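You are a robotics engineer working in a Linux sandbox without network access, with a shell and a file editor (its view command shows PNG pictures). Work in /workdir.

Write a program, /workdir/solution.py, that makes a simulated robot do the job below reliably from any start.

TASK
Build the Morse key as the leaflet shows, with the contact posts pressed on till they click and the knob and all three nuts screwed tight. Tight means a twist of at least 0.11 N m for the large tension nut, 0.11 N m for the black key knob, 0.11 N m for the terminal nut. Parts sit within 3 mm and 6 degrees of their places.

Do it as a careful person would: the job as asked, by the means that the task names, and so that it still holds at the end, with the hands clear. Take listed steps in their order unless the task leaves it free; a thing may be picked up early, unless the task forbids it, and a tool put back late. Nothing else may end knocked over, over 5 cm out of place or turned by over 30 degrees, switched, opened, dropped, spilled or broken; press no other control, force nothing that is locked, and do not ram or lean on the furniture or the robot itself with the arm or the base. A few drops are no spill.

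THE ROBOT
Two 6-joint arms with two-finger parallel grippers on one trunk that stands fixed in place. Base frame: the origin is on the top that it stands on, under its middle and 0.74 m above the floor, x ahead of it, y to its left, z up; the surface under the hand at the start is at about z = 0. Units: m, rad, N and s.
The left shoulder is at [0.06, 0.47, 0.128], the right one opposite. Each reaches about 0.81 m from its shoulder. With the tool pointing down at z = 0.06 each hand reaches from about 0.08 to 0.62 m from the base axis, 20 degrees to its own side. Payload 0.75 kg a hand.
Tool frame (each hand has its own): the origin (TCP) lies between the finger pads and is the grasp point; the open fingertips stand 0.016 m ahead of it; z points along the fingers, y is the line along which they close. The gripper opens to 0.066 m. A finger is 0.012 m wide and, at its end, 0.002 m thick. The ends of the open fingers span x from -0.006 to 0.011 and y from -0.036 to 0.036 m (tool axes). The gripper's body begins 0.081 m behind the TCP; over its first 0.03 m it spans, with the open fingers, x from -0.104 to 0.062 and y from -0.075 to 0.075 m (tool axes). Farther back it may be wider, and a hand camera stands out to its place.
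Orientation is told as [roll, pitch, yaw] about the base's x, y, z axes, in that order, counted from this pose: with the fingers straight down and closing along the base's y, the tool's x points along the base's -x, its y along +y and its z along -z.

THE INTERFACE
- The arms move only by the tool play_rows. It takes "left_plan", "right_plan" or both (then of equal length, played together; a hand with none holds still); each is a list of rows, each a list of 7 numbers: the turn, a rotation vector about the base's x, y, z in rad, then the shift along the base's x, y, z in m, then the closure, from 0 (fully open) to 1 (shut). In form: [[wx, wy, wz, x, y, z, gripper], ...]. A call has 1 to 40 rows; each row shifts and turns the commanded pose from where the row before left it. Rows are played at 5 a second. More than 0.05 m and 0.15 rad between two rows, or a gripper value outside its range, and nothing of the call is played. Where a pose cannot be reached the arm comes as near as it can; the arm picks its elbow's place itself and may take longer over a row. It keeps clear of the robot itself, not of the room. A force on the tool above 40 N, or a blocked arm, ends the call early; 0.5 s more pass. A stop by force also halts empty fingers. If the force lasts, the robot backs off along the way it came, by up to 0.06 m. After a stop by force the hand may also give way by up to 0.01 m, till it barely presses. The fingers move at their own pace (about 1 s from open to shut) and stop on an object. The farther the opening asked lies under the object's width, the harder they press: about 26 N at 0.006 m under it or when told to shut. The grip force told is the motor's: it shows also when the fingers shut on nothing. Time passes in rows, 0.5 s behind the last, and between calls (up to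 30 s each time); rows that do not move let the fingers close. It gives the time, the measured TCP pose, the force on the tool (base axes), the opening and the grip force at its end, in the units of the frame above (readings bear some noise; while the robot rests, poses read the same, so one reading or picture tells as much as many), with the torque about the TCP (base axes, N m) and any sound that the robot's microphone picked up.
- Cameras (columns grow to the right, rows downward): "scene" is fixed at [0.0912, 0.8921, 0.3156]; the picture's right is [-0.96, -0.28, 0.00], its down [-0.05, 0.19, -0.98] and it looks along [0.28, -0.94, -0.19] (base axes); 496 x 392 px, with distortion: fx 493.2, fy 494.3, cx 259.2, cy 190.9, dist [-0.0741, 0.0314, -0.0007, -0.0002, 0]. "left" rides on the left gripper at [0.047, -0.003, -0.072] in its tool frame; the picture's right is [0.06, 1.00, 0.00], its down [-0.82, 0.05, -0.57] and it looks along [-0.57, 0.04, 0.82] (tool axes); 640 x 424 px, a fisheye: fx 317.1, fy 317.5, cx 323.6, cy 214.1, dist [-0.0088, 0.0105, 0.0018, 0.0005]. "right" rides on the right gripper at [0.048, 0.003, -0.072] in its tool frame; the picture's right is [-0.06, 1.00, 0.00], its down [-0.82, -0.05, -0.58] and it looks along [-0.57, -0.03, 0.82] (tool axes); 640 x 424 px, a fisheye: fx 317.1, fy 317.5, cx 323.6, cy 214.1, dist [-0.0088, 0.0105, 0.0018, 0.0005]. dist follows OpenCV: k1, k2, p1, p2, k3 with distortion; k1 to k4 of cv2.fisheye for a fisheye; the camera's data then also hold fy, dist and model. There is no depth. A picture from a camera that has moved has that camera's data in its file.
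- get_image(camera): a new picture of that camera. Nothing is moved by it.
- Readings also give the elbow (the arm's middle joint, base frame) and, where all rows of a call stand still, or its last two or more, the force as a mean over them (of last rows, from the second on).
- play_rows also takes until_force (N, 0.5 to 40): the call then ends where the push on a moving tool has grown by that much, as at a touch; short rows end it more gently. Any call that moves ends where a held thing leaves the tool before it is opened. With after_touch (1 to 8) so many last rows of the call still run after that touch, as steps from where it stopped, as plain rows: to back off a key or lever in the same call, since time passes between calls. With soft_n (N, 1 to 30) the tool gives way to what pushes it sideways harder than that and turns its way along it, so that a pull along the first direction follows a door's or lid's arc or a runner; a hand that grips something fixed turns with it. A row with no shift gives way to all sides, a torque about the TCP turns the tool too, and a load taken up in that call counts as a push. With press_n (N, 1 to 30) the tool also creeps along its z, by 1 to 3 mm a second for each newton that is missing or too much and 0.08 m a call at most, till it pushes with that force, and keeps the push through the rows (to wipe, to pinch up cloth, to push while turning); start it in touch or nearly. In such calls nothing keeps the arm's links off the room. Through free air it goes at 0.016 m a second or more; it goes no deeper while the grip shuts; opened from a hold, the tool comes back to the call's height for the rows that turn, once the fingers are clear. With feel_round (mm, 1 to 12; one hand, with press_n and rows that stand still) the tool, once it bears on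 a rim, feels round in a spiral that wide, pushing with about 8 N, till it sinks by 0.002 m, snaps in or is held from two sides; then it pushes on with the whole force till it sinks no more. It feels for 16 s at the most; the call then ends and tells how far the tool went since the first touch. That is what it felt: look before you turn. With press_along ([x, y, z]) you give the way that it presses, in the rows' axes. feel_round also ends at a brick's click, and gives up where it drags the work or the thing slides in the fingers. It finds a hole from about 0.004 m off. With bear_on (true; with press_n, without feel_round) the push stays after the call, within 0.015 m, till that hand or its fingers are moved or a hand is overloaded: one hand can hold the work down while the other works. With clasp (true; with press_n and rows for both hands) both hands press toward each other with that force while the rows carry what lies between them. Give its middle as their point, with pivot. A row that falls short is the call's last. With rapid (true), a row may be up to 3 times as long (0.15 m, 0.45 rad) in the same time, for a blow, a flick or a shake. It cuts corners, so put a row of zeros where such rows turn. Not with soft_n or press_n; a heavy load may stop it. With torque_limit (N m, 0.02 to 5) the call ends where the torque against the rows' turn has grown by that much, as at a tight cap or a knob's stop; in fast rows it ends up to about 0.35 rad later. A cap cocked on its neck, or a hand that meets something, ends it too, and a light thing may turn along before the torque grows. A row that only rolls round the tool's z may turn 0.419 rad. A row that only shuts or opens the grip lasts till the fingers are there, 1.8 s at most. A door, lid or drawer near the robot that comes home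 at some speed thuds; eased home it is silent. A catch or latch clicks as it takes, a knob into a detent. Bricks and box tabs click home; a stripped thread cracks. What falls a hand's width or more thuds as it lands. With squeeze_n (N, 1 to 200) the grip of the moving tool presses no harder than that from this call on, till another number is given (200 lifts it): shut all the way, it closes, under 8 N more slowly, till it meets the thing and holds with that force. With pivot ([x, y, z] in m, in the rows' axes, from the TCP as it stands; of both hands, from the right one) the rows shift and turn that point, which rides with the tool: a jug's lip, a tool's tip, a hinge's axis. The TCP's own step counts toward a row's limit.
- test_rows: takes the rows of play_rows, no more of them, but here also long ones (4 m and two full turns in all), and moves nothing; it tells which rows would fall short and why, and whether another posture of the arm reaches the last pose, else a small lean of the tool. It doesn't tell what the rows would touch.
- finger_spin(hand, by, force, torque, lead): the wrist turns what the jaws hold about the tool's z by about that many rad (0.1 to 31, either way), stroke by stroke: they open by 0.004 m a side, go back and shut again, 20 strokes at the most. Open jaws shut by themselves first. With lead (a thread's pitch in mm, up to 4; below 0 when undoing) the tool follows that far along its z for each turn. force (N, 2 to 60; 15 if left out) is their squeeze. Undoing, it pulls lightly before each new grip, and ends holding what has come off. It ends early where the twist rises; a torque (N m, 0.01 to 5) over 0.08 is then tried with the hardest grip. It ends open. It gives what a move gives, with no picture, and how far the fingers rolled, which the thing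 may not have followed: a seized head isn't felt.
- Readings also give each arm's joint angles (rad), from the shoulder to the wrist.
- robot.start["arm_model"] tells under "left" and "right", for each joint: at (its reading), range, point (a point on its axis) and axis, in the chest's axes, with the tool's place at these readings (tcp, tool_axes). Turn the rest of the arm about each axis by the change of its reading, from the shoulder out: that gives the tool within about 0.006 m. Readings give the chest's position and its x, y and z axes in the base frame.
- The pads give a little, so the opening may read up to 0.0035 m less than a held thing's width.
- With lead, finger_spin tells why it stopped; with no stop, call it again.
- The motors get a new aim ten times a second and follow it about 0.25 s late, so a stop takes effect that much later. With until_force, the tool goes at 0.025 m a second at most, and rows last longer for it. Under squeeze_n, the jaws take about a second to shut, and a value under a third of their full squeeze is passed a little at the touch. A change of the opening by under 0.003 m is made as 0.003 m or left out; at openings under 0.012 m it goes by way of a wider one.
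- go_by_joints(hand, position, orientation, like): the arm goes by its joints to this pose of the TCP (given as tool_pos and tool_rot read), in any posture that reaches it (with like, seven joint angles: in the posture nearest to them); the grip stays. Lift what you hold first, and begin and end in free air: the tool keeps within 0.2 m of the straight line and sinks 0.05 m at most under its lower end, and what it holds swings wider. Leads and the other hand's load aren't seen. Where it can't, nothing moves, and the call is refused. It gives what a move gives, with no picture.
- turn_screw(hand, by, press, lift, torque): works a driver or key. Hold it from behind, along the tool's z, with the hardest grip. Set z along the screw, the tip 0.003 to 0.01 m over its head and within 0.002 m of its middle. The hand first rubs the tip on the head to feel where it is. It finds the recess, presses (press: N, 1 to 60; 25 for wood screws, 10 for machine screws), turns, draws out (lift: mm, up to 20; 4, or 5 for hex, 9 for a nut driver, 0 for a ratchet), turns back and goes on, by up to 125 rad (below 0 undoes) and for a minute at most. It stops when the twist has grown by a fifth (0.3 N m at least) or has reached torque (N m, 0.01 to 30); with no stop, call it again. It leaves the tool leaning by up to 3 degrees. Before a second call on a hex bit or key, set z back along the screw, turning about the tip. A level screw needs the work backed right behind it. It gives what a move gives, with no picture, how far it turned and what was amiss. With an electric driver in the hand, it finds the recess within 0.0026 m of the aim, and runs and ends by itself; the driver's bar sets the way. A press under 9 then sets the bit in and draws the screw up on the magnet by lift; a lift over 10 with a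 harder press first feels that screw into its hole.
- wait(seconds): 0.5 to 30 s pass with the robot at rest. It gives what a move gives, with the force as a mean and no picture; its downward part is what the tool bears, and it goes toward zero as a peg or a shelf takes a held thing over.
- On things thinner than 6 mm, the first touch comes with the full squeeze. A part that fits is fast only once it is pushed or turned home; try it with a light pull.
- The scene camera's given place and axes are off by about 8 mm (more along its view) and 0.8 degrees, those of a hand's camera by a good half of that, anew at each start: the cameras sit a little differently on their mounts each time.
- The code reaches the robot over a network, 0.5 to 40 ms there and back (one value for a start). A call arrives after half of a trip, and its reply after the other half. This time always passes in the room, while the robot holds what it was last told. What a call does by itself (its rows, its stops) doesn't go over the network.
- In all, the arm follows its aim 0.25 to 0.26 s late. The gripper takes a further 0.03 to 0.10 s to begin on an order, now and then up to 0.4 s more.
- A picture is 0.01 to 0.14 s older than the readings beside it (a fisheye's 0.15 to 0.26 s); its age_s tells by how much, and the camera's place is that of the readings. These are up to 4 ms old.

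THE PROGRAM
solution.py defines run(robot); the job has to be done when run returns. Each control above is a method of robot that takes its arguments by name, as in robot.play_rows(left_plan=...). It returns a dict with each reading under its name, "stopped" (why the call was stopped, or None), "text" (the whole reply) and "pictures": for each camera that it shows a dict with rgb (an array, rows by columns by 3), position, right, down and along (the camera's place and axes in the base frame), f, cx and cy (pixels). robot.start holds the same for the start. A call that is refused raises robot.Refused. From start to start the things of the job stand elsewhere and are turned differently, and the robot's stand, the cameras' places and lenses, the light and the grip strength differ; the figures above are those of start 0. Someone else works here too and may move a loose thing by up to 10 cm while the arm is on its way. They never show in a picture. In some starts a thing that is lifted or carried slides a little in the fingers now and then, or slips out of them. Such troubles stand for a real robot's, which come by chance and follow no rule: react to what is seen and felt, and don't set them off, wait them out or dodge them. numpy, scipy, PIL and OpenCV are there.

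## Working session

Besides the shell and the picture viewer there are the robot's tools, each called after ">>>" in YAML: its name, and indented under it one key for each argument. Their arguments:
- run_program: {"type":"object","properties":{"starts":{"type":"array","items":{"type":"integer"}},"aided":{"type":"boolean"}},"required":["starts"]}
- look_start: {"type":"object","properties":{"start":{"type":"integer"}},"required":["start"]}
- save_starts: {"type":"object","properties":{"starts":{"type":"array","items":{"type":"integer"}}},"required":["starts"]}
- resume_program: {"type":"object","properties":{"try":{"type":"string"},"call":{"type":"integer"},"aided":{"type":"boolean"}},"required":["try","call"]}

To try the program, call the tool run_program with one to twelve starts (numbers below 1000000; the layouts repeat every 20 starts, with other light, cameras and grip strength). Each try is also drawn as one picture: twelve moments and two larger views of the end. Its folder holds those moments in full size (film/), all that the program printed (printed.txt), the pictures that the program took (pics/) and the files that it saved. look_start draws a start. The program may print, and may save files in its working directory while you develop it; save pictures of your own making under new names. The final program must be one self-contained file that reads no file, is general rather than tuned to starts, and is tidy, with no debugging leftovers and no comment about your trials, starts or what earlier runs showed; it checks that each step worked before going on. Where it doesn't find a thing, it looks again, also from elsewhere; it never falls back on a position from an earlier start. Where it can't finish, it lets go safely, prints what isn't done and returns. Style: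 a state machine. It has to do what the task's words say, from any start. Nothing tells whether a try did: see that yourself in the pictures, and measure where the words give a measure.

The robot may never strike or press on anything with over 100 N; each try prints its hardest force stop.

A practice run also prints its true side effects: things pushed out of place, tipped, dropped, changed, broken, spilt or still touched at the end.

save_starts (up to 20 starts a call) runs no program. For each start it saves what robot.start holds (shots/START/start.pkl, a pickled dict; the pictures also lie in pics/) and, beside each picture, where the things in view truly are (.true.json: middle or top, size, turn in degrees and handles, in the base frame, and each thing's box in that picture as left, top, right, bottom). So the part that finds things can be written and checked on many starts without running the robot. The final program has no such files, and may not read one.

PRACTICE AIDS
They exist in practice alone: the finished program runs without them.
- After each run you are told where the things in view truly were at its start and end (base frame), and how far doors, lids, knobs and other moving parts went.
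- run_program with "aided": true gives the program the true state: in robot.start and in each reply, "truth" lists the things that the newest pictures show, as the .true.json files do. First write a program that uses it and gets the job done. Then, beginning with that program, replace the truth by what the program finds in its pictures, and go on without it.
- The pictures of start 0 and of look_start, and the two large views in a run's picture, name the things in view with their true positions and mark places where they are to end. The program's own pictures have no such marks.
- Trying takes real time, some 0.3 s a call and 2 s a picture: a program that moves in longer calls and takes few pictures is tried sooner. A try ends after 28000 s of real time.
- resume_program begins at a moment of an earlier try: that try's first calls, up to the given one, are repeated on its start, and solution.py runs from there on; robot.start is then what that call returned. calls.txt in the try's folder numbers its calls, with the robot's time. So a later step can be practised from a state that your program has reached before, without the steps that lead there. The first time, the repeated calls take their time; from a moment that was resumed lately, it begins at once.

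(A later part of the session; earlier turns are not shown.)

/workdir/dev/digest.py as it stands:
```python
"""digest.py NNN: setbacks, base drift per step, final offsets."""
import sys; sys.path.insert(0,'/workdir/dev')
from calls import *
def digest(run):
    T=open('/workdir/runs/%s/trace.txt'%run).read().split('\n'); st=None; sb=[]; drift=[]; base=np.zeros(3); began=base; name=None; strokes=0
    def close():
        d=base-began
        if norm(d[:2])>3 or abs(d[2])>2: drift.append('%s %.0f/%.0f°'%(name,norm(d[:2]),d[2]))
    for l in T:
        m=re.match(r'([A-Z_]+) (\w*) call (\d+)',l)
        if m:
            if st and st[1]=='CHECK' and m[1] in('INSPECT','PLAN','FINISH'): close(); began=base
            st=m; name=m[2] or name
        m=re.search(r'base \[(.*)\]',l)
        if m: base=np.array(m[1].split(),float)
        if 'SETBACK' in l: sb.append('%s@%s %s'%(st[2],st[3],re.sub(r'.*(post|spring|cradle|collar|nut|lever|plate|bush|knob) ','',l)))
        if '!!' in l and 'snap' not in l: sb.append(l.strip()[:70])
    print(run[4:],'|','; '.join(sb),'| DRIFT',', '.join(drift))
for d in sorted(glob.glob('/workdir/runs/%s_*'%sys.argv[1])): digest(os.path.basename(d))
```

>>> run_program:
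  starts: [33,34,35,36,37,38,39,40,46,47,48,50]
  aided: true

```text
start 33: the program ran to its end; ended at 1544 s after 1122 calls; force stops 0; side effects: none; picture: runs/024_start33/film.png
truly, at the start (base frame, m): brass bearing cradle middle [0.372, 0.209, 0.027], turned -11.0 degrees; coil spring middle [0.293, -0.055, 0.02], turned -20.0 degrees; brass key lever middle [0.285, -0.104, 0.022], turned 87.0 degrees; white bush middle [0.315, 0.278, 0.014], turned 141.0 degrees; brown finger plate middle [0.38, -0.21, 0.02], turned -90.0 degrees; green collar middle [0.205, 0.194, 0.015], turned 173.0 degrees; red collar middle [0.17, -0.072, 0.005], turned 35.0 degrees; contact post middle [0.368, -0.045, 0.017], turned -56.0 degrees; contact post middle [0.472, 0.176, 0.01], turned -4.0 degrees; large tension nut middle [0.283, -0.23, 0.017], turned 85.0 degrees; black key knob middle [0.445, -0.231, 0.024], turned 156.0 degrees; terminal nut middle [0.191, 0.054, 0.017], turned 176.0 degrees; terminal nut middle [0.218, 0.095, 0.017], turned 69.0 degrees; morse key base middle [0.32, 0.03, 0.043], turned -90.0 degrees; beige job board middle [0.32, 0.03, 0.012], turned -90.0 degrees; duster middle [0.302, 0.501, 0.018], its own corners [[0.232, 0.476, 0.001], [0.18, 0.528, 0.007], [0.45, 0.507, 0.001], [0.328, 0.386, 0.001]], 28% lying open
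truly, at the end (base frame, m): brass bearing cradle middle [0.326, 0.024, 0.045], turned 95.0 degrees; coil spring middle [0.299, 0.02, 0.038], turned 29.0 degrees; brass key lever middle [0.304, 0.022, 0.06], turned -86.0 degrees; white bush middle [0.298, 0.021, 0.062], turned 169.0 degrees; brown finger plate middle [0.242, 0.018, 0.06], turned -76.0 degrees; green collar middle [0.366, 0.065, 0.035], turned -162.0 degrees; red collar middle [0.373, -0.011, 0.035], turned 99.0 degrees; contact post middle [0.27, 0.018, 0.038], turned 70.0 degrees; contact post middle [0.362, 0.027, 0.038], turned -164.0 degrees; large tension nut middle [0.298, 0.021, 0.072], turned 39.0 degrees; black key knob middle [0.242, 0.018, 0.076], turned 138.0 degrees; terminal nut middle [0.366, 0.065, 0.046], turned -61.0 degrees; terminal nut middle [0.373, -0.011, 0.046], turned 23.0 degrees; duster middle [0.302, 0.501, 0.018], its own corners [[0.232, 0.476, 0.001], [0.18, 0.528, 0.007], [0.45, 0.507, 0.001], [0.328, 0.386, 0.001]], 28% lying open; morse key base middle [0.312, 0.022, 0.043], turned -85.0 degrees; beige job board middle [0.32, 0.03, 0.012], turned -90.0 degrees
The Morse key is built.
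end done 13 END sim 1544 real 3458 cpu 79 mem 210

start 34: the program ran to its end; ended at 1406 s after 1135 calls; force stops 0; side effects: none; picture: runs/024_start34/film.png
truly, at the start (base frame, m): brass bearing cradle middle [0.476, 0.12, 0.027], turned 89.0 degrees; coil spring middle [0.462, 0.222, 0.02], turned 37.0 degrees; brass key lever middle [0.443, -0.305, 0.022], turned 127.0 degrees; white bush middle [0.33, 0.112, 0.014], turned 167.0 degrees; brown finger plate middle [0.43, -0.26, 0.02], turned -90.0 degrees; green collar middle [0.292, 0.125, 0.015], turned -19.0 degrees; red collar middle [0.284, -0.149, 0.015], turned -2.0 degrees; contact post middle [0.447, -0.112, 0.017], turned -133.0 degrees; contact post middle [0.505, 0.036, 0.017], turned -90.0 degrees; large tension nut middle [0.222, -0.044, 0.01], turned -52.0 degrees; black key knob middle [0.382, -0.162, 0.024], turned -158.0 degrees; terminal nut middle [0.321, 0.258, 0.017], turned -14.0 degrees; terminal nut middle [0.262, 0.028, 0.017], turned -107.0 degrees; morse key base middle [0.37, -0.02, 0.043], turned -90.0 degrees; beige job board middle [0.37, -0.02, 0.012], turned -90.0 degrees; duster middle [0.352, 0.451, 0.018], its own corners [[0.282, 0.426, 0.001], [0.23, 0.478, 0.007], [0.5, 0.456, 0.001], [0.378, 0.336, 0.001]], 28% lying open
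truly, at the end (base frame, m): brass bearing cradle middle [0.385, -0.032, 0.045], turned 84.0 degrees; coil spring middle [0.356, -0.029, 0.038], turned -20.0 degrees; brass key lever middle [0.363, -0.03, 0.06], turned -98.0 degrees; white bush middle [0.357, -0.03, 0.062], turned 168.0 degrees; brown finger plate middle [0.302, -0.021, 0.06], turned -79.0 degrees; contact post middle [0.329, -0.027, 0.038], turned 60.0 degrees; large tension nut middle [0.357, -0.03, 0.072], turned 12.0 degrees; black key knob middle [0.302, -0.021, 0.076], turned 150.0 degrees; duster middle [0.352, 0.451, 0.018], its own corners [[0.282, 0.426, 0.001], [0.23, 0.478, 0.007], [0.5, 0.456, 0.001], [0.378, 0.336, 0.001]], 28% lying open; morse key base middle [0.371, -0.031, 0.043], turned -96.0 degrees
The Morse key is built.
end done 13 END sim 1406 real 3103 cpu 58 mem 210

start 35: the program ran to its end; ended at 1759 s after 1278 calls; force stops 0; side effects: none; picture: runs/024_start35/film.png
truly, at the start (base frame, m): brass bearing cradle middle [0.367, 0.133, 0.027], turned 29.0 degrees; coil spring middle [0.204, 0.075, 0.02], turned -47.0 degrees; brass key lever middle [0.312, -0.245, 0.03], turned -90.0 degrees; white bush middle [0.257, 0.209, 0.014], turned 107.0 degrees; brown finger plate middle [0.38, -0.31, 0.02], turned -90.0 degrees; green collar middle [0.309, 0.191, 0.015], turned 50.0 degrees; red collar middle [0.207, -0.214, 0.015], turned 59.0 degrees; contact post middle [0.436, -0.154, 0.017], turned 126.0 degrees; contact post middle [0.452, -0.068, 0.017], turned 159.0 degrees; large tension nut middle [0.267, -0.186, 0.017], turned 33.0 degrees; black key knob middle [0.44, -0.344, 0.024], turned 23.0 degrees; terminal nut middle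 [0.209, 0.156, 0.017], turned -118.0 degrees; terminal nut middle [0.377, 0.256, 0.007], turned -67.0 degrees; morse key base middle [0.32, -0.07, 0.043], turned -90.0 degrees; beige job board middle [0.32, -0.07, 0.012], turned -90.0 degrees; morse key leaflet middle [0.601, -0.101, 0.133], turned -90.0 degrees
truly, at the end (base frame, m): brass bearing cradle middle [0.334, -0.075, 0.045], turned -92.0 degrees; coil spring middle [0.305, -0.074, 0.038], turned -108.0 degrees; brass key lever middle [0.312, -0.075, 0.06], turned -93.0 degrees; white bush middle [0.305, -0.074, 0.062], turned -71.0 degrees; brown finger plate middle [0.25, -0.072, 0.06], turned -12.0 degrees; red collar middle [0.376, -0.115, 0.035], turned 45.0 degrees; contact post middle [0.277, -0.072, 0.038], turned 110.0 degrees; contact post middle [0.369, -0.076, 0.038], turned 25.0 degrees; large tension nut middle [0.305, -0.074, 0.072], turned -34.0 degrees; black key knob middle [0.25, -0.072, 0.077], turned 16.0 degrees; terminal nut middle [0.376, -0.115, 0.046], turned -19.0 degrees; terminal nut middle [0.379, -0.039, 0.046], turned 36.0 degrees; duster middle [0.302, 0.401, 0.018], its own corners [[0.232, 0.376, 0.001], [0.18, 0.428, 0.007], [0.45, 0.407, 0.001], [0.328, 0.286, 0.001]], 28% lying open; morse key base middle [0.319, -0.074, 0.043], turned -93.0 degrees; beige job board middle [0.32, -0.07, 0.012], turned -90.0 degrees
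The Morse key is built.
end done 13 END sim 1759 real 3835 cpu 103 mem 210

start 36: the program ran to its end; ended at 1278 s after 975 calls; force stops 0; side effects: none; picture: runs/024_start36/film.png
truly, at the start (base frame, m): brass bearing cradle middle [0.452, -0.155, 0.027], turned -88.0 degrees; coil spring middle [0.31, -0.219, 0.02], turned 166.0 degrees; brass key lever middle [0.271, -0.35, 0.022], turned 161.0 degrees; white bush middle [0.407, 0.211, 0.014], turned -114.0 degrees; brown finger plate middle [0.38, -0.31, 0.02], turned -90.0 degrees; green collar middle [0.223, 0.07, 0.015], turned 34.0 degrees; red collar middle [0.158, -0.264, 0.005], turned -177.0 degrees; contact post middle [0.443, -0.09, 0.017], turned 115.0 degrees; contact post middle [0.444, -0.252, 0.017], turned -178.0 degrees; large tension nut middle [0.317, 0.036, 0.017], turned 34.0 degrees; black key knob middle [0.447, -0.299, 0.024], turned 65.0 degrees; terminal nut middle [0.254, 0.189, 0.017], turned -26.0 degrees; terminal nut middle [0.259, 0.074, 0.017], turned -134.0 degrees; morse key base middle [0.32, -0.07, 0.043], turned -90.0 degrees; beige job board middle [0.32, -0.07, 0.012], turned -90.0 degrees; morse key leaflet middle [0.592, -0.168, 0.133], turned -89.0 degrees
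truly, at the end (base frame, m): brass bearing cradle middle [0.333, -0.075, 0.045], turned 88.0 degrees; coil spring middle [0.305, -0.075, 0.038], turned 131.0 degrees; brass key lever middle [0.311, -0.074, 0.06], turned -92.0 degrees; white bush middle [0.305, -0.075, 0.062], turned 92.0 degrees; brown finger plate middle [0.249, -0.071, 0.06], turned -73.0 degrees; green collar middle [0.377, -0.038, 0.035], turned 14.0 degrees; red collar middle [0.376, -0.114, 0.035], turned 160.0 degrees; contact post middle [0.369, -0.076, 0.038], turned 36.0 degrees; contact post middle [0.277, -0.074, 0.038], turned -85.0 degrees; large tension nut middle [0.305, -0.075, 0.072], turned -38.0 degrees; black key knob middle [0.249, -0.071, 0.077], turned 49.0 degrees; terminal nut middle [0.376, -0.114, 0.046], turned -72.0 degrees; terminal nut middle [0.378, -0.038, 0.046], turned -170.0 degrees; duster middle [0.302, 0.401, 0.018], its own corners [[0.232, 0.376, 0.001], [0.18, 0.428, 0.007], [0.45, 0.407, 0.001], [0.328, 0.286, 0.001]], 28% lying open; morse key base middle [0.319, -0.075, 0.043], turned -91.0 degrees; beige job board middle [0.32, -0.07, 0.012], turned -90.0 degrees
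The Morse key is built.
end done 13 END sim 1278 real 2930 cpu 65 mem 211

start 37: the program ran to its end; ended at 1758 s after 1226 calls; force stops 0; side effects: none; picture: runs/024_start37/film.png
truly, at the start (base frame, m): brass bearing cradle middle [0.409, 0.148, 0.027], turned 100.0 degrees; coil spring middle [0.29, 0.179, 0.02], turned 131.0 degrees; brass key lever middle [0.312, -0.195, 0.03], turned -90.0 degrees; white bush middle [0.192, 0.216, 0.014], turned -102.0 degrees; brown finger plate middle [0.38, -0.26, 0.02], turned -90.0 degrees; green collar middle [0.33, 0.187, 0.015], turned 19.0 degrees; red collar middle [0.224, -0.285, 0.015], turned 66.0 degrees; contact post middle [0.422, -0.089, 0.017], turned -15.0 degrees; contact post middle [0.453, 0.028, 0.017], turned -99.0 degrees; large tension nut middle [0.312, -0.246, 0.017], turned 102.0 degrees; black key knob middle [0.171, -0.065, 0.014], turned 168.0 degrees; terminal nut middle [0.252, 0.211, 0.017], turned -150.0 degrees; terminal nut middle [0.447, 0.222, 0.017], turned 176.0 degrees; morse key base middle [0.32, -0.02, 0.043], turned -90.0 degrees; beige job board middle [0.32, -0.02, 0.012], turned -90.0 degrees; morse key leaflet middle [0.592, -0.046, 0.133], turned -90.0 degrees
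truly, at the end (base frame, m): brass bearing cradle middle [0.332, -0.02, 0.045], turned 90.0 degrees; coil spring middle [0.304, -0.019, 0.038], turned 156.0 degrees; brass key lever middle [0.31, -0.019, 0.06], turned -91.0 degrees; white bush middle [0.192, 0.216, 0.014], turned -102.0 degrees; brown finger plate middle [0.249, -0.019, 0.06], turned -70.0 degrees; green collar middle [0.376, 0.017, 0.035], turned 35.0 degrees; red collar middle [0.376, -0.058, 0.035], turned 69.0 degrees; contact post middle [0.276, -0.02, 0.038], turned 67.0 degrees; contact post middle [0.368, -0.02, 0.038], turned -27.0 degrees; large tension nut middle [0.312, -0.246, 0.017], turned 102.0 degrees; black key knob middle [0.171, -0.065, 0.014], turned 168.0 degrees; terminal nut middle [0.376, -0.058, 0.046], turned 117.0 degrees; terminal nut middle [0.376, 0.018, 0.046], turned 140.0 degrees; duster middle [0.302, 0.451, 0.018], its own corners [[0.232, 0.426, 0.001], [0.18, 0.478, 0.007], [0.45, 0.457, 0.001], [0.328, 0.336, 0.001]], 28% lying open; morse key base middle [0.318, -0.02, 0.043], turned -90.0 degrees; beige job board middle [0.32, -0.02, 0.012], turned -90.0 degrees
Not done: white bush, large tension nut, black key knob (the white bush was not found).
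end done 10 END sim 1758 real 3538 cpu 123 mem 211

start 38: the program ran to its end; ended at 1746 s after 1367 calls; force stops 1, the hardest at 43 N; side effects: none; picture: runs/024_start38/film.png
truly, at the start (base frame, m): brass bearing cradle middle [0.356, -0.213, 0.027], turned 9.0 degrees; coil spring middle [0.16, -0.012, 0.006], turned 90.0 degrees; brass key lever middle [0.275, -0.264, 0.026], turned 88.0 degrees; white bush middle [0.365, 0.124, 0.014], turned -126.0 degrees; brown finger plate middle [0.38, -0.36, 0.02], turned -90.0 degrees; green collar middle [0.318, 0.104, 0.015], turned 85.0 degrees; red collar middle [0.183, -0.182, 0.015], turned 14.0 degrees; contact post middle [0.45, 0.031, 0.017], turned 130.0 degrees; contact post middle [0.442, -0.021, 0.017], turned -153.0 degrees; large tension nut middle [0.395, -0.413, 0.017], turned 75.0 degrees; black key knob middle [0.312, -0.321, 0.024], turned -93.0 degrees; terminal nut middle [0.156, 0.107, 0.007], turned 11.0 degrees; terminal nut middle [0.187, -0.063, 0.017], turned -27.0 degrees; duster middle [0.302, 0.351, 0.018], its own corners [[0.232, 0.326, 0.001], [0.18, 0.378, 0.007], [0.45, 0.357, 0.001], [0.328, 0.236, 0.001]], 28% lying open; morse key base middle [0.32, -0.12, 0.043], turned -90.0 degrees; beige job board middle [0.32, -0.12, 0.012], turned -90.0 degrees
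truly, at the end (base frame, m): brass bearing cradle middle [0.336, -0.124, 0.045], turned -91.0 degrees; coil spring middle [0.307, -0.123, 0.038], turned 22.0 degrees; brass key lever middle [0.314, -0.123, 0.06], turned -92.0 degrees; white bush middle [0.308, -0.123, 0.062], turned -175.0 degrees; brown finger plate middle [0.253, -0.121, 0.06], turned -63.0 degrees; green collar middle [0.38, -0.086, 0.035], turned -63.0 degrees; red collar middle [0.379, -0.162, 0.035], turned -2.0 degrees; contact post middle [0.372, -0.124, 0.038], turned -40.0 degrees; contact post middle [0.28, -0.123, 0.038], turned -113.0 degrees; large tension nut middle [0.308, -0.123, 0.072], turned 62.0 degrees; black key knob middle [0.252, -0.121, 0.077], turned -49.0 degrees; terminal nut middle [0.379, -0.162, 0.046], turned 107.0 degrees; terminal nut middle [0.38, -0.086, 0.046], turned -91.0 degrees; morse key base middle [0.322, -0.124, 0.043], turned -91.0 degrees; beige job board middle [0.321, -0.119, 0.012], turned -90.0 degrees; duster middle [0.302, 0.351, 0.018], its own corners [[0.232, 0.326, 0.001], [0.18, 0.378, 0.007], [0.45, 0.357, 0.001], [0.328, 0.236, 0.001]], 28% lying open
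halt done 12 SCREW sim 1746 real 3840 cpu 90 mem 209

start 39: the program ran to its end; ended at 1710 s after 1341 calls; force stops 2, the hardest at 40 N; side effects: none; picture: runs/024_start39/film.png
truly, at the start (base frame, m): brass bearing cradle middle [0.42, 0.206, 0.027], turned -108.0 degrees; coil spring middle [0.209, 0.074, 0.02], turned 115.0 degrees; brass key lever middle [0.286, -0.1, 0.022], turned -46.0 degrees; white bush middle [0.196, 0.244, 0.014], turned 82.0 degrees; brown finger plate middle [0.38, -0.21, 0.02], turned -90.0 degrees; green collar middle [0.233, 0.293, 0.015], turned -118.0 degrees; red collar middle [0.248, -0.284, 0.007], turned -19.0 degrees; contact post middle [0.381, -0.044, 0.017], turned 113.0 degrees; contact post middle [0.339, 0.114, 0.017], turned 177.0 degrees; large tension nut middle [0.212, -0.006, 0.017], turned 10.0 degrees; black key knob middle [0.435, -0.252, 0.024], turned 179.0 degrees; terminal nut middle [0.304, 0.168, 0.017], turned 148.0 degrees; terminal nut middle [0.319, 0.266, 0.017], turned 92.0 degrees; morse key base middle [0.32, 0.03, 0.043], turned -90.0 degrees; beige job board middle [0.32, 0.03, 0.012], turned -90.0 degrees; morse key leaflet middle [0.58, 0.032, 0.133], turned -88.0 degrees
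truly, at the end (base frame, m): brass bearing cradle middle [0.33, 0.029, 0.045], turned -93.0 degrees; coil spring middle [0.302, 0.029, 0.038], turned 166.0 degrees; brass key lever middle [0.308, 0.03, 0.06], turned -94.0 degrees; white bush middle [0.302, 0.03, 0.062], turned 93.0 degrees; brown finger plate middle [0.247, 0.035, 0.06], turned -86.0 degrees; green collar middle [0.375, 0.066, 0.035], turned -130.0 degrees; red collar middle [0.373, -0.01, 0.035], turned -136.0 degrees; contact post middle [0.274, 0.03, 0.038], turned 66.0 degrees; contact post middle [0.366, 0.028, 0.038], turned 54.0 degrees; large tension nut middle [0.302, 0.03, 0.074], turned -44.0 degrees; black key knob middle [0.246, 0.034, 0.077], turned 166.0 degrees; terminal nut middle [0.375, 0.066, 0.046], turned 125.0 degrees; terminal nut middle [0.373, -0.01, 0.046], turned 44.0 degrees; duster middle [0.302, 0.501, 0.018], its own corners [[0.232, 0.476, 0.001], [0.18, 0.528, 0.007], [0.45, 0.507, 0.001], [0.328, 0.386, 0.001]], 28% lying open; morse key base middle [0.316, 0.029, 0.043], turned -92.0 degrees; beige job board middle [0.32, 0.03, 0.012], turned -90.0 degrees
The Morse key is built.
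end done 13 END sim 1710 real 3755 cpu 66 mem 210

start 40: the program ran to its end; ended at 1860 s after 1268 calls; force stops 4, the hardest at 64 N; side effects: none; picture: runs/024_start40/film.png
truly, at the start (base frame, m): brass bearing cradle middle [0.495, 0.172, 0.027], turned -175.0 degrees; coil spring middle [0.444, 0.303, 0.02], turned -106.0 degrees; brass key lever middle [0.475, -0.275, 0.021], turned -14.0 degrees; white bush middle [0.288, 0.225, 0.014], turned -96.0 degrees; brown finger plate middle [0.43, -0.21, 0.02], turned -90.0 degrees; green collar middle [0.325, 0.31, 0.015], turned 23.0 degrees; red collar middle [0.254, -0.087, 0.015], turned -18.0 degrees; contact post middle [0.407, 0.203, 0.017], turned -119.0 degrees; contact post middle [0.533, -0.011, 0.007], turned -57.0 degrees; large tension nut middle [0.342, 0.116, 0.017], turned -87.0 degrees; black key knob middle [0.346, -0.111, 0.024], turned 8.0 degrees; terminal nut middle [0.254, 0.148, 0.017], turned 58.0 degrees; terminal nut middle [0.286, 0.304, 0.017], turned 135.0 degrees; morse key base middle [0.37, 0.03, 0.043], turned -90.0 degrees; beige job board middle [0.37, 0.03, 0.012], turned -90.0 degrees; duster middle [0.352, 0.501, 0.018], its own corners [[0.282, 0.476, 0.001], [0.23, 0.528, 0.007], [0.5, 0.506, 0.001], [0.378, 0.386, 0.001]], 28% lying open
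truly, at the end (base frame, m): brass bearing cradle middle [0.353, 0.004, 0.044], turned -93.0 degrees; coil spring middle [0.323, 0.006, 0.037], turned 154.0 degrees; brass key lever middle [0.323, 0.057, 0.04], turned -120.0 degrees; white bush middle [0.334, -0.004, 0.031], turned 7.0 degrees; brown finger plate middle [0.269, 0.086, 0.031], turned -114.0 degrees; green collar middle [0.398, 0.039, 0.034], turned 88.0 degrees; red collar middle [0.394, -0.037, 0.034], turned -35.0 degrees; contact post middle [0.297, 0.007, 0.037], turned -102.0 degrees; contact post middle [0.388, 0.002, 0.037], turned 29.0 degrees; large tension nut middle [0.324, 0.005, 0.071], turned -78.0 degrees; black key knob middle [0.275, -0.031, 0.041], turned -17.0 degrees; terminal nut middle [0.399, 0.039, 0.045], turned 23.0 degrees; terminal nut middle [0.394, -0.037, 0.045], turned 145.0 degrees; morse key base middle [0.338, 0.005, 0.042], turned -93.0 degrees; beige job board middle [0.37, 0.03, 0.012], turned -90.0 degrees; duster middle [0.352, 0.501, 0.018], its own corners [[0.282, 0.476, 0.001], [0.23, 0.528, 0.007], [0.5, 0.506, 0.001], [0.378, 0.386, 0.001]], 28% lying open
EXC KeyError(None)
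EXC AttributeError("'NoneType' object has no attribute 'shape'")
halt done 12 RECOVER sim 1860 real 3867 cpu 92 mem 211

start 46: the program ran to its end; ended at 1522 s after 1170 calls; force stops 0; side effects: none; picture: runs/024_start46/film.png
truly, at the start (base frame, m): brass bearing cradle middle [0.439, 0.149, 0.027], turned -132.0 degrees; coil spring middle [0.309, -0.221, 0.02], turned 128.0 degrees; brass key lever middle [0.424, -0.312, 0.022], turned -3.0 degrees; white bush middle [0.189, 0.127, 0.014], turned 92.0 degrees; brown finger plate middle [0.38, -0.31, 0.02], turned -90.0 degrees; green collar middle [0.225, 0.18, 0.015], turned -34.0 degrees; red collar middle [0.257, -0.369, 0.015], turned 140.0 degrees; contact post middle [0.47, -0.002, 0.007], turned -10.0 degrees; contact post middle [0.438, -0.049, 0.017], turned -146.0 degrees; large tension nut middle [0.295, -0.164, 0.017], turned -176.0 degrees; black key knob middle [0.297, -0.292, 0.024], turned -75.0 degrees; terminal nut middle [0.198, -0.039, 0.017], turned 2.0 degrees; terminal nut middle [0.16, 0.084, 0.008], turned 90.0 degrees; morse key base middle [0.32, -0.07, 0.043], turned -90.0 degrees; beige job board middle [0.32, -0.07, 0.012], turned -90.0 degrees; morse key leaflet middle [0.585, -0.07, 0.133], turned -90.0 degrees
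truly, at the end (base frame, m): brass bearing cradle middle [0.331, -0.078, 0.045], turned 90.0 degrees; coil spring middle [0.303, -0.078, 0.038], turned 100.0 degrees; brass key lever middle [0.309, -0.077, 0.06], turned -91.0 degrees; white bush middle [0.303, -0.078, 0.062], turned -170.0 degrees; brown finger plate middle [0.248, -0.075, 0.06], turned -73.0 degrees; red collar middle [0.375, -0.116, 0.035], turned 158.0 degrees; contact post middle [0.367, -0.078, 0.038], turned 168.0 degrees; contact post middle [0.275, -0.079, 0.038], turned 101.0 degrees; large tension nut middle [0.303, -0.078, 0.072], turned 123.0 degrees; black key knob middle [0.247, -0.076, 0.076], turned -107.0 degrees; terminal nut middle [0.375, -0.116, 0.046], turned -64.0 degrees; terminal nut middle [0.375, -0.04, 0.046], turned -68.0 degrees; duster middle [0.302, 0.401, 0.018], its own corners [[0.232, 0.376, 0.001], [0.18, 0.428, 0.007], [0.45, 0.407, 0.001], [0.328, 0.286, 0.001]], 28% lying open; morse key base middle [0.317, -0.078, 0.043], turned -90.0 degrees; beige job board middle [0.32, -0.07, 0.012], turned -90.0 degrees
The Morse key is built.
end done 13 END sim 1522 real 3369 cpu 68 mem 211

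start 47: the program ran to its end; ended at 1502 s after 1206 calls; force stops 0; side effects: none; picture: runs/024_start47/film.png
truly, at the start (base frame, m): brass bearing cradle middle [0.476, 0.083, 0.027], turned 95.0 degrees; coil spring middle [0.252, -0.008, 0.02], turned 149.0 degrees; brass key lever middle [0.362, -0.145, 0.03], turned -90.0 degrees; white bush middle [0.295, 0.31, 0.014], turned 143.0 degrees; brown finger plate middle [0.43, -0.21, 0.02], turned -90.0 degrees; green collar middle [0.251, 0.277, 0.015], turned 86.0 degrees; red collar middle [0.251, -0.177, 0.015], turned 123.0 degrees; contact post middle [0.425, 0.203, 0.017], turned -40.0 degrees; contact post middle [0.504, -0.075, 0.017], turned -152.0 degrees; large tension nut middle [0.433, -0.265, 0.017], turned -128.0 degrees; black key knob middle [0.368, -0.207, 0.024], turned 177.0 degrees; terminal nut middle [0.353, 0.25, 0.017], turned -165.0 degrees; terminal nut middle [0.374, 0.285, 0.017], turned -4.0 degrees; morse key base middle [0.37, 0.03, 0.043], turned -90.0 degrees; beige job board middle [0.37, 0.03, 0.012], turned -90.0 degrees; morse key leaflet middle [0.643, 0.026, 0.133], turned -88.0 degrees
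truly, at the end (base frame, m): brass bearing cradle middle [0.385, 0.04, 0.045], turned 95.0 degrees; coil spring middle [0.357, 0.037, 0.038], turned -175.0 degrees; brass key lever middle [0.363, 0.038, 0.06], turned -86.0 degrees; white bush middle [0.357, 0.037, 0.062], turned 117.0 degrees; brown finger plate middle [0.302, 0.035, 0.06], turned -77.0 degrees; green collar middle [0.425, 0.081, 0.035], turned 79.0 degrees; red collar middle [0.432, 0.006, 0.035], turned 107.0 degrees; contact post middle [0.329, 0.034, 0.038], turned -106.0 degrees; contact post middle [0.421, 0.043, 0.038], turned -135.0 degrees; large tension nut middle [0.357, 0.037, 0.072], turned -158.0 degrees; black key knob middle [0.301, 0.034, 0.076], turned 144.0 degrees; terminal nut middle [0.432, 0.006, 0.046], turned 104.0 degrees; terminal nut middle [0.425, 0.082, 0.046], turned -45.0 degrees; duster middle [0.352, 0.501, 0.018], its own corners [[0.282, 0.476, 0.001], [0.23, 0.528, 0.007], [0.5, 0.507, 0.001], [0.378, 0.386, 0.001]], 28% lying open; morse key base middle [0.371, 0.038, 0.043], turned -85.0 degrees
The Morse key is built.
end done 13 END sim 1502 real 3299 cpu 63 mem 210

start 48: the program ran to its end; ended at 1565 s after 1251 calls; force stops 0; side effects: none; picture: runs/024_start48/film.png
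truly, at the start (base frame, m): brass bearing cradle middle [0.421, 0.159, 0.027], turned -20.0 degrees; coil spring middle [0.195, 0.275, 0.02], turned 150.0 degrees; brass key lever middle [0.312, -0.145, 0.03], turned -90.0 degrees; white bush middle [0.272, 0.258, 0.014], turned -26.0 degrees; brown finger plate middle [0.38, -0.21, 0.02], turned -90.0 degrees; green collar middle [0.392, 0.34, 0.005], turned 176.0 degrees; red collar middle [0.226, -0.212, 0.015], turned -76.0 degrees; contact post middle [0.478, 0.106, 0.007], turned 3.0 degrees; contact post middle [0.415, -0.142, 0.017], turned -42.0 degrees; large tension nut middle [0.165, 0.084, 0.01], turned -81.0 degrees; black key knob middle [0.286, -0.241, 0.024], turned 75.0 degrees; terminal nut middle [0.323, 0.142, 0.017], turned -30.0 degrees; terminal nut middle [0.276, -0.097, 0.017], turned 144.0 degrees; morse key base middle [0.32, 0.03, 0.043], turned -90.0 degrees; beige job board middle [0.32, 0.03, 0.012], turned -90.0 degrees; morse key leaflet middle [0.587, -0.006, 0.133], turned -89.0 degrees
truly, at the end (base frame, m): brass bearing cradle middle [0.328, 0.024, 0.045], turned 88.0 degrees; coil spring middle [0.299, 0.025, 0.038], turned -177.0 degrees; brass key lever middle [0.306, 0.025, 0.06], turned -93.0 degrees; white bush middle [0.3, 0.025, 0.062], turned 2.0 degrees; brown finger plate middle [0.244, 0.027, 0.06], turned -80.0 degrees; green collar middle [0.373, 0.06, 0.035], turned -157.0 degrees; red collar middle [0.37, -0.015, 0.035], turned -80.0 degrees; contact post middle [0.364, 0.023, 0.038], turned 106.0 degrees; contact post middle [0.272, 0.026, 0.038], turned -111.0 degrees; large tension nut middle [0.3, 0.025, 0.072], turned -139.0 degrees; black key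 knob middle [0.244, 0.028, 0.076], turned 59.0 degrees; terminal nut middle [0.37, -0.015, 0.046], turned -80.0 degrees; terminal nut middle [0.373, 0.061, 0.046], turned 143.0 degrees; duster middle [0.302, 0.501, 0.018], its own corners [[0.232, 0.476, 0.001], [0.18, 0.528, 0.007], [0.45, 0.507, 0.001], [0.328, 0.386, 0.001]], 28% lying open; morse key base middle [0.314, 0.025, 0.043], turned -92.0 degrees; beige job board middle [0.321, 0.03, 0.012], turned -90.0 degrees
The Morse key is built.
end done 13 END sim 1564 real 3452 cpu 65 mem 210

start 50: the program ran to its end; ended at 1624 s after 1257 calls; force stops 0; side effects: none; picture: runs/024_start50/film.png
truly, at the start (base frame, m): brass bearing cradle middle [0.396, 0.216, 0.027], turned -90.0 degrees; coil spring middle [0.252, 0.148, 0.02], turned -53.0 degrees; brass key lever middle [0.469, -0.28, 0.02], turned 55.0 degrees; white bush middle [0.257, 0.084, 0.014], turned -96.0 degrees; brown finger plate middle [0.43, -0.21, 0.02], turned -90.0 degrees; green collar middle [0.356, 0.112, 0.015], turned -123.0 degrees; red collar middle [0.218, -0.039, 0.007], turned 90.0 degrees; contact post middle [0.473, -0.089, 0.017], turned 134.0 degrees; contact post middle [0.474, 0.041, 0.017], turned 58.0 degrees; large tension nut middle [0.35, -0.086, 0.017], turned -117.0 degrees; black key knob middle [0.359, -0.212, 0.024], turned 120.0 degrees; terminal nut middle [0.345, 0.186, 0.017], turned 108.0 degrees; terminal nut middle [0.305, 0.309, 0.017], turned 71.0 degrees; morse key base middle [0.37, 0.03, 0.043], turned -90.0 degrees; beige job board middle [0.37, 0.03, 0.012], turned -90.0 degrees; duster middle [0.352, 0.501, 0.018], its own corners [[0.282, 0.476, 0.001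], [0.23, 0.528, 0.007], [0.5, 0.506, 0.001], [0.378, 0.386, 0.001]], 28% lying open
truly, at the end (base frame, m): brass bearing cradle middle [0.384, 0.042, 0.045], turned -84.0 degrees; coil spring middle [0.355, 0.04, 0.038], turned -76.0 degrees; brass key lever middle [0.362, 0.04, 0.06], turned -85.0 degrees; white bush middle [0.356, 0.039, 0.062], turned -90.0 degrees; brown finger plate middle [0.301, 0.035, 0.06], turned -80.0 degrees; green collar middle [0.423, 0.085, 0.035], turned -114.0 degrees; red collar middle [0.432, 0.01, 0.035], turned 30.0 degrees; contact post middle [0.42, 0.046, 0.038], turned -33.0 degrees; contact post middle [0.328, 0.037, 0.038], turned 96.0 degrees; large tension nut middle [0.356, 0.039, 0.072], turned 176.0 degrees; black key knob middle [0.301, 0.035, 0.076], turned 89.0 degrees; terminal nut middle [0.432, 0.009, 0.046], turned 118.0 degrees; terminal nut middle [0.424, 0.085, 0.046], turned 12.0 degrees; duster middle [0.352, 0.501, 0.018], its own corners [[0.282, 0.476, 0.001], [0.23, 0.528, 0.007], [0.5, 0.506, 0.001], [0.378, 0.386, 0.001]], 28% lying open; morse key base middle [0.37, 0.041, 0.043], turned -84.0 degrees; beige job board middle [0.37, 0.03, 0.012], turned -90.0 degrees
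The Morse key is built.
end done 13 END sim 1624 real 3568 cpu 69 mem 209
```

```bash
cd /workdir && rm -f tmp/halt; cp -r src tmp/src_024; python dev/digest.py 024
```

```text
start33 | nut@479 was not seen on its pin; nut@512 was not where it had been seen; nut@519 was not where it had been seen; tnut@800 did not go onto its pin | DRIFT nut 4/-2°, nut 3/2°, tnut 5/3°, knob 5/3°
start34 | !!462 stopped in row 5 (right hand): the held thing left the tool; the; nut@452 jammed | DRIFT nut 4/-3°, nut 9/-4°
start35 | post@77 did not click; !!101 stopped in row 3 (right hand): the held thing left the tool; the; post@101 slipped from the fingers; post@183 did not click; cradle@247 was not where it had been seen; cradle@254 was not found; nut@608 slid in the fingers; bush@971 did not go onto its pin | DRIFT nut 2/-2°, nut 5/-1°
start36 |  | DRIFT knob 3/1°
start37 | post@97 did not click; plate@690 was not found; bush@692 was not found; bush@742 was not found; bush@746 was not found; bush@771 was not found; bush@821 was not found; bush@825 was not found; bush@850 was not found; bush@904 was not found; bush@908 was not found; bush@933 was not found; bush@983 was not found; bush@987 was not found; bush@1012 was not found; bush@1062 was not found; bush@1066 was not found; bush@1091 was not found; bush@1141 was not found; bush@1145 was not found; bush@1170 was not found; bush@1220 was not found | DRIFT 
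start38 | post@89 did not click; post@108 was not found; post@201 did not click; post@227 did not click; nut@503 could not be gripped for screwing; nut@601 could not be gripped for screwing; knob@1279 could not be made tight | DRIFT nut 3/-2°
start39 | post@100 did not click; !!122 stopped in row 1 (right hand): the force on the tool passed its ; post@124 did not click; !!254 right hand out of reach, approached as far as the arm can: row 3; red@264 slid in the fingers; red@284 slid in the fingers; nut@387 did not go onto its pin; !!464 stopped in row 7 (right hand): the force on the tool passed its ; nut@452 jammed; nut@663 could not be gripped for screwing; lever@851 was not found; lever@893 did not go onto its pin | DRIFT nut 5/-4°, nut 5/3°
start40 | spring@138 could not be gripped; spring@147 was not found; tnut@755 was not seen on its pin; tnut@789 could not be gripped; tnut@811 slid in the fingers; knob@1093 was not seen on its pin; !!1134 stopped in row 2 (right hand): the force on the tool passed its; knob@1127 could not be gripped; knob@1139 could not be gripped; knob@1151 was not where it had been seen; !!1161 stopped in row 4 (right hand): the force on the tool passed its; knob@1158 could not be gripped; knob@1184 slipped from the fingers; knob@1214 could not be gripped; knob@1229 could not be gripped; !!1247 stopped in row 4 (right hand): the force on the tool passed its; !!1248 stopped in row 2 (right hand): the force on the tool passed its; knob@1243 could not be gripped; knob@1255 could not be gripped; !!EXC ~~~~~~~~~~~~~~~~~~~~~~^^; knob@1262 was held up by an error: None; !!EXC Traceback (most recent call last):; knob@1268 was held up by an error: 'NoneType' object has no attribute 'shape' | DRIFT nut 5/-5°, nut 4/1°, tnut 3/-1°
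start46 | post@89 could not be gripped | DRIFT knob 5/4°
start47 | post@126 did not click; nut@498 could not be made tight; !!562 stopped in row 1 (left hand): the held thing left the tool; the ; nut@552 could not be gripped for tightening | DRIFT nut 7/4°, nut 4/2°, tnut 4/0°
start48 | post@144 did not click; post@173 did not click; post@198 did not click; post@227 did not click; spring@245 was not found | DRIFT nut 5/-4°, knob 4/2°
start50 | post@94 did not click; post@108 was not found; post@211 did not click; post@234 did not click; post@258 did not click; post@288 did not click; post@312 did not click | DRIFT nut 8/4°, nut 5/3°
```

View /workdir/runs/024_start40/film.png

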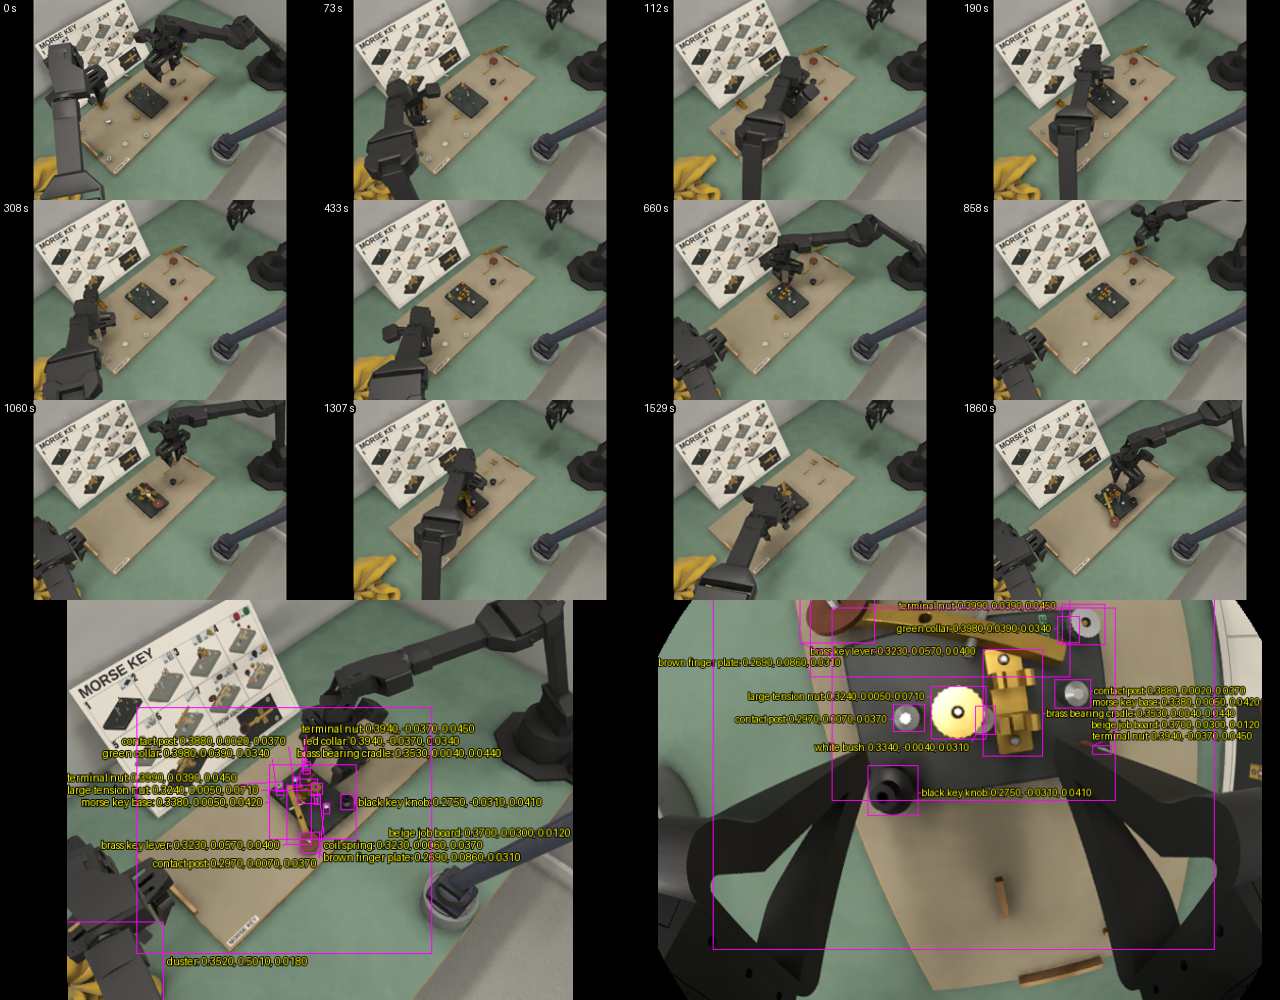

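```bash
cd /workdir && awk '/^INSERT bush/{p=1} p{print} /^APPROACH tnut/{exit}' runs/024_start40/trace.txt | cut -c1-210 | head -120
```

```text
INSERT bush call 705 sim 983 real 1998 cpu 60
   settle 0 [0.0 -0.1 0.0 -0.5 0.1 -0.5]
   held 0.68 [0.1 0.2 -0.1 0.1 -0.0 -0.1] gap 15.0 [-15.6 -4.1 81.5] t0 d-14 true [-17 -4 81] t0 y-59
   #708 reg True [0.0 0.2 -0.0 0.1 -0.2 -0.3] base [-0.8 -5.2 -3.8]
   settle 1 [-0.0 0.2 0.0 -0.3 -0.0 -0.2]
   lower 1 [0.0 0.1 0.0 0.4 0.3 0.5] F [0.8, -2.7, 5.8] 
    push [-0 -0 -2] [-0.0 -0.1 -0.1] F [10.4, -14.8, 15.7]
    push [-0 -0 -2] [0.1 -0.1 -0.0] F [8.5, -13.4, 17.1]
    push [-0 -0 -2] [0.0 -0.0 -0.1] F [7.4, -11.9, 18.2]
   lower 4 [-0.4 -0.2 0.0 0.4 -0.2 1.0] F [7.4, -11.9, 18.2] 
CHECK bush call 717 sim 994 real 2030 cpu 60
   #719 reg True [0.0 -0.3 0.0 -1.0 0.3 -0.4] base [-0.7 -4.0 -3.6]
   sight 0.69 [-0.3 0.0 -0.0 -0.4 -0.2 0.4] [-15.2 -3.3 62.3] t0 d83 true [-15 -4 62] t0 y-59
INSPECT tnut call 719 sim 996 real 2036 cpu 60
   #721 reg True [0.1 0.0 0.0 -0.1 1.7 0.3] base [-1.9 -4.8 -3.5]
   #723 reg True [0.2 -0.2 -0.1 -0.3 -1.6 -0.1] base [-2.1 -4.8 -3.5]
   review True tnut 1.21 [-28.6 87.0 16.4] t0 d67 true [-28 86 17] t0 y-87
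PLAN tnut call 723 sim 1007 real 2051 cpu 61
   plan Lfit 0.0(0,0>0)
PICK tnut call 723 sim 1007 real 2051 cpu 61
   #725 reg True [0.0 -0.2 -0.0 -0.5 0.5 -0.6] base [-2.1 -4.8 -3.5]
   confirm 1.16 [-29.0 86.9 16.4] t0 d91 by [-0.4 -0.0 0.0] true [-28 86 17] t0 y-87
   settle 6 [0.2 0.4 0.1 0.2 -0.6 0.0]
   grip 20.2 31.6
CARRY tnut call 734 sim 1022 real 2072 cpu 61
   held 0.66 [-0.6 0.4 -0.0 0.1 0.1 -0.2] gap 20.2 [-17.8 -4.2 95.7] t1 d-139 true [-17 -5 96] t1 y-98
   #736 reg True [0.1 -0.1 0.0 -0.0 -1.0 0.4] base [-1.9 -4.5 -3.4]
INSERT tnut call 736 sim 1024 real 2080 cpu 61
   settle 1 [0.1 -0.2 -0.4 -0.2 -0.5 1.4]
   held 0.64 [-0.1 -0.5 -0.0 -0.0 0.0 -0.1] gap 20.2 [-16.1 -4.2 86.3] t1 d146 true [-15 -4 85] t1 y-99
   #740 reg True [0.0 -0.0 0.0 0.0 0.0 -0.2] base [-1.8 -4.5 -3.4]
   settle 4 [-0.3 -0.6 -0.1 0.2 0.2 -0.2]
    push [-0 -0 -2] [0.2 -0.3 -0.0] F [-3.9, 6.2, 7.3]
   lower 2 [-0.9 -0.6 -0.1 1.5 -2.3 4.7] F [-3.9, 6.2, 7.3] 
    stir [-0 -0 -2] [2.2 -2.7 -1.1] F [10.5, -18.0, 14.9]
    stir [-0 -0 -2] [-0.3 -2.1 -4.5] F [13.8, -23.5, 13.2]
    push [-0 -0 -2] [-0.5 0.0 0.2] F [17.1, -27.1, -0.4]
    push [-0 -0 -2] [-0.4 0.1 -0.1] F [18.8, -31.1, 3.5]
    push [-0 -0 -2] [-0.3 0.1 -0.1] F [19.6, -32.0, 2.5]
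   lower 4 [-1.2 -0.8 -0.5 -1.5 -5.9 2.2] F [19.6, -32.0, 2.5] 
CHECK tnut call 755 sim 1046 real 2152 cpu 61
   #757 reg True [-0.0 -0.2 -0.0 0.1 -0.0 -0.1] base [-1.1 -3.8 -3.5]
   sight 0.22 [-0.7 -0.8 -0.1 0.2 -0.2 -0.1] [-15.1 -3.1 77.2] t1 d136 true [-12 -38 35] t180 y161
   #760 reg True [0.1 -0.2 0.1 0.0 0.0 -0.0] base [-1.1 -3.9 -3.5]
   sight 0.28 [-0.5 -0.2 -0.1 0.4 -0.4 -0.2] [-14.8 -3.3 77.1] t1 d109 true [-12 -38 35] t180 y161
   SETBACK the large tension nut was not seen on its pin
SURVEY tnut call 760 sim 1055 real 2166 cpu 62
   stock 1 tnut 0.45 [-75 439]; knob 0.95 [-21 -141]; tnut 1.08 [-12 -37]
INSPECT tnut call 785 sim 1088 real 2233 cpu 64
   #787 reg True [0.1 -0.1 0.1 -0.3 -0.2 -0.2] base [-1.6 -3.8 -3.6]
   #789 reg True [-0.1 -0.3 -0.0 0.2 -0.4 0.6] base [-1.6 -3.8 -3.6]
   review True tnut 0.66 [-12.6 -35.0 39.2] t90 d-68 true [-12 -38 35] t180 y161
PLAN tnut call 789 sim 1100 real 2250 cpu 64
   plan Rstand 10.5(9,-36>54)@-112,-60
PICK tnut call 789 sim 1100 real 2250 cpu 64
   #792 reg True [0.0 0.0 -0.0 -0.3 0.8 0.3] base [-1.6 -3.8 -3.6]
   confirm 0.48 [-6.7 -39.4 39.2] t90 d-66 by [5.7 -4.4 -0.0] true [-12 -38 35] t180 y161
   settle 3 [-1.1 -1.1 -0.5 0.4 -0.4 -0.3]
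   grip 0.0 24.4
   SETBACK the large tension nut could not be gripped
INSPECT tnut call 799 sim 1117 real 2276 cpu 64
   #801 reg True [-0.0 0.4 0.1 1.9 0.3 -0.3] base [-1.6 -3.8 -3.6]
   #803 reg True [0.0 -0.3 -0.1 -1.4 0.6 0.2] base [-1.6 -3.8 -3.6]
   review True tnut 1.11 [-9.7 -27.7 34.9] t180 d134 true [-9 -28 35] t180 y158
PLAN tnut call 803 sim 1129 real 2298 cpu 65
   plan Rlay 27.1(0,-36>53)@-78,-183
PICK tnut call 803 sim 1129 real 2298 cpu 65
   #805 reg True [-0.3 0.1 -0.0 0.7 0.9 0.6] base [-1.6 -3.8 -3.6]
   confirm 1.06 [-9.5 -27.6 34.9] t180 d100 by [0.2 0.1 0.0] true [-9 -28 35] t180 y158
   settle 3 [-0.4 -0.2 -0.5 0.0 -0.1 0.5]
   grip 19.8 32.2
CARRY tnut call 811 sim 1143 real 2326 cpu 65
   held 0.57 [0.5 6.5 0.3 -2.2 0.0 -1.8] gap 19.8 [-80.2 -179.1 36.9] t98 d150 true [-81 -179 37] t91 y60
   #813 reg True [-0.0 0.2 0.4 -1.2 0.4 -0.5] base [-1.6 -3.8 -3.6]
   plan_on NONE
   SETBACK the large tension nut slid in the fingers
CARRY tnut call 813 sim 1149 real 2339 cpu 66
   held 0.66 [-0.1 -6.1 -0.0 0.2 -0.1 -0.8] gap 19.8 [-11.7 -28.0 49.3] t173 d-126 true [-11 -28 49] t173 y158
   #815 reg True [-0.3 0.1 0.0 0.5 1.0 0.8] base [-1.6 -3.8 -3.6]
SET_DOWN tnut call 815 sim 1155 real 2351 cpu 66
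   settle 0 [0.0 0.3 0.2 -1.9 -0.4 -0.4]
    push [-0 -0 -2] [-0.6 1.2 -0.9] F [-10.1, -15.3, 5.7]
   lower 2 [0.6 -0.2 0.2 -2.1 3.5 2.6] F [-10.1, -15.3, 5.7] 
INSPECT tnut call 821 sim 1163 real 2379 cpu 66
   #823 reg True [-0.0 0.1 -0.2 0.1 0.1 0.9] base [-1.6 -3.8 -3.6]
   #825 reg True [0.2 -0.1 0.2 -0.4 -1.8 -0.4] base [-1.6 -3.8 -3.6]
   review True tnut 0.79 [-13.7 -27.8 35.0] t180 d88 true [-13 -24 35] t180 y159
PLAN tnut call 825 sim 1172 real 2399 cpu 66
   plan Rlay 26.5(0,-36>53)@-89,146
PICK tnut call 825 sim 1172 real 2399 cpu 66
   #827 reg True [-0.2 0.1 0.1 0.3 0.3 0.5] base [-1.6 -3.8 -3.6]
   confirm 0.81 [-12.7 -24.3 35.0] t180 d65 by [1.0 3.6 0.0] true [-13 -24 35] t180 y159
   settle 7 [0.6 0.8 0.4 0.1 0.7 2.0]
   grip 20.2 32.6
CARRY tnut call 837 sim 1189 real 2446 cpu 67
   held 0.64 [0.4 1.5 0.3 -1.1 -0.1 -0.8] gap 19.8 [-84.5 151.3 37.1] t92 d30 true [-83 152 37] t90 y-59
   #839 reg False [0.0 0.0 0.0 0.0 0.0 0.0] base [-1.6 -3.8 -3.6]
SET_DOWN tnut call 839 sim 1197 real 2464 cpu 67
   settle 0 [-0.3 0.2 0.1 -1.9 1.1 0.3]
   lower 1 [0.2 -0.3 0.4 -1.2 0.5 -0.1] F [-1.1, 9.5, 4.5] 
INSPECT tnut call 844 sim 1203 real 2479 cpu 67
   #847 reg True [-0.1 -0.2 -0.2 0.3 2.2 -1.0] base [-1.6 -3.8 -3.6]
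   #849 reg True [-0.1 -0.2 -0.0 -0.2 -0.3 0.4] base [-1.6 -3.8 -3.6]
   review True tnut 1.00 [-82.9 151.3 20.7] t90 d31 true [-82 149 20] t90 y-59
PLAN tnut call 849 sim 1217 real 2500 cpu 67
   plan Lstand 9.5(0,-35>54)@-84,150
PICK tnut call 849 sim 1217 real 2500 cpu 67
   #851 reg True [0.1 0.2 0.1 0.7 1.7 -0.7] base [-1.6 -3.8 -3.6]
   confirm 0.76 [-82.8 152.1 20.7] t90 d31 by [0.2 0.8 0.0] true [-82 149 20] t90 y-59
   settle 6 [0.8 -0.3 -0.6 -0.4 -0.7 0.4]
   grip 20.8 31.8
CARRY tnut call 860 sim 1231 real 2518 cpu 68
   held 0.73 [0.3 -0.3 -0.3 0.1 -0.0 0.1] gap 20.8 [-83.2 148.1 29.2] t1 d100 true [-82 147 29] t1 y-50
   #862 reg True [-0.0 -0.1 -0.0 0.7 -1.1 -0.0] base [-1.6 -3.8 -3.6]
SET_DOWN tnut call 862 sim 1236 real 2530 cpu 68
   settle 0 [-0.2 0.3 -0.2 0.2 -0.7 -1.4]
   lower 1 [-0.1 -0.2 -0.1 0.3 -0.3 0.8] F [0.6, 6.2, 5.1] 
INSPECT tnut call 867 sim 1242 real 2543 cpu 68
   #869 reg True [-0.0 0.1 0.1 0.2 1.9 0.1] base [-1.6 -3.8 -3.6]
   #871 reg True [-0.1 -0.1 -0.0 -0.1 -0.0 0.2] base [-1.6 -3.8 -3.6]
```

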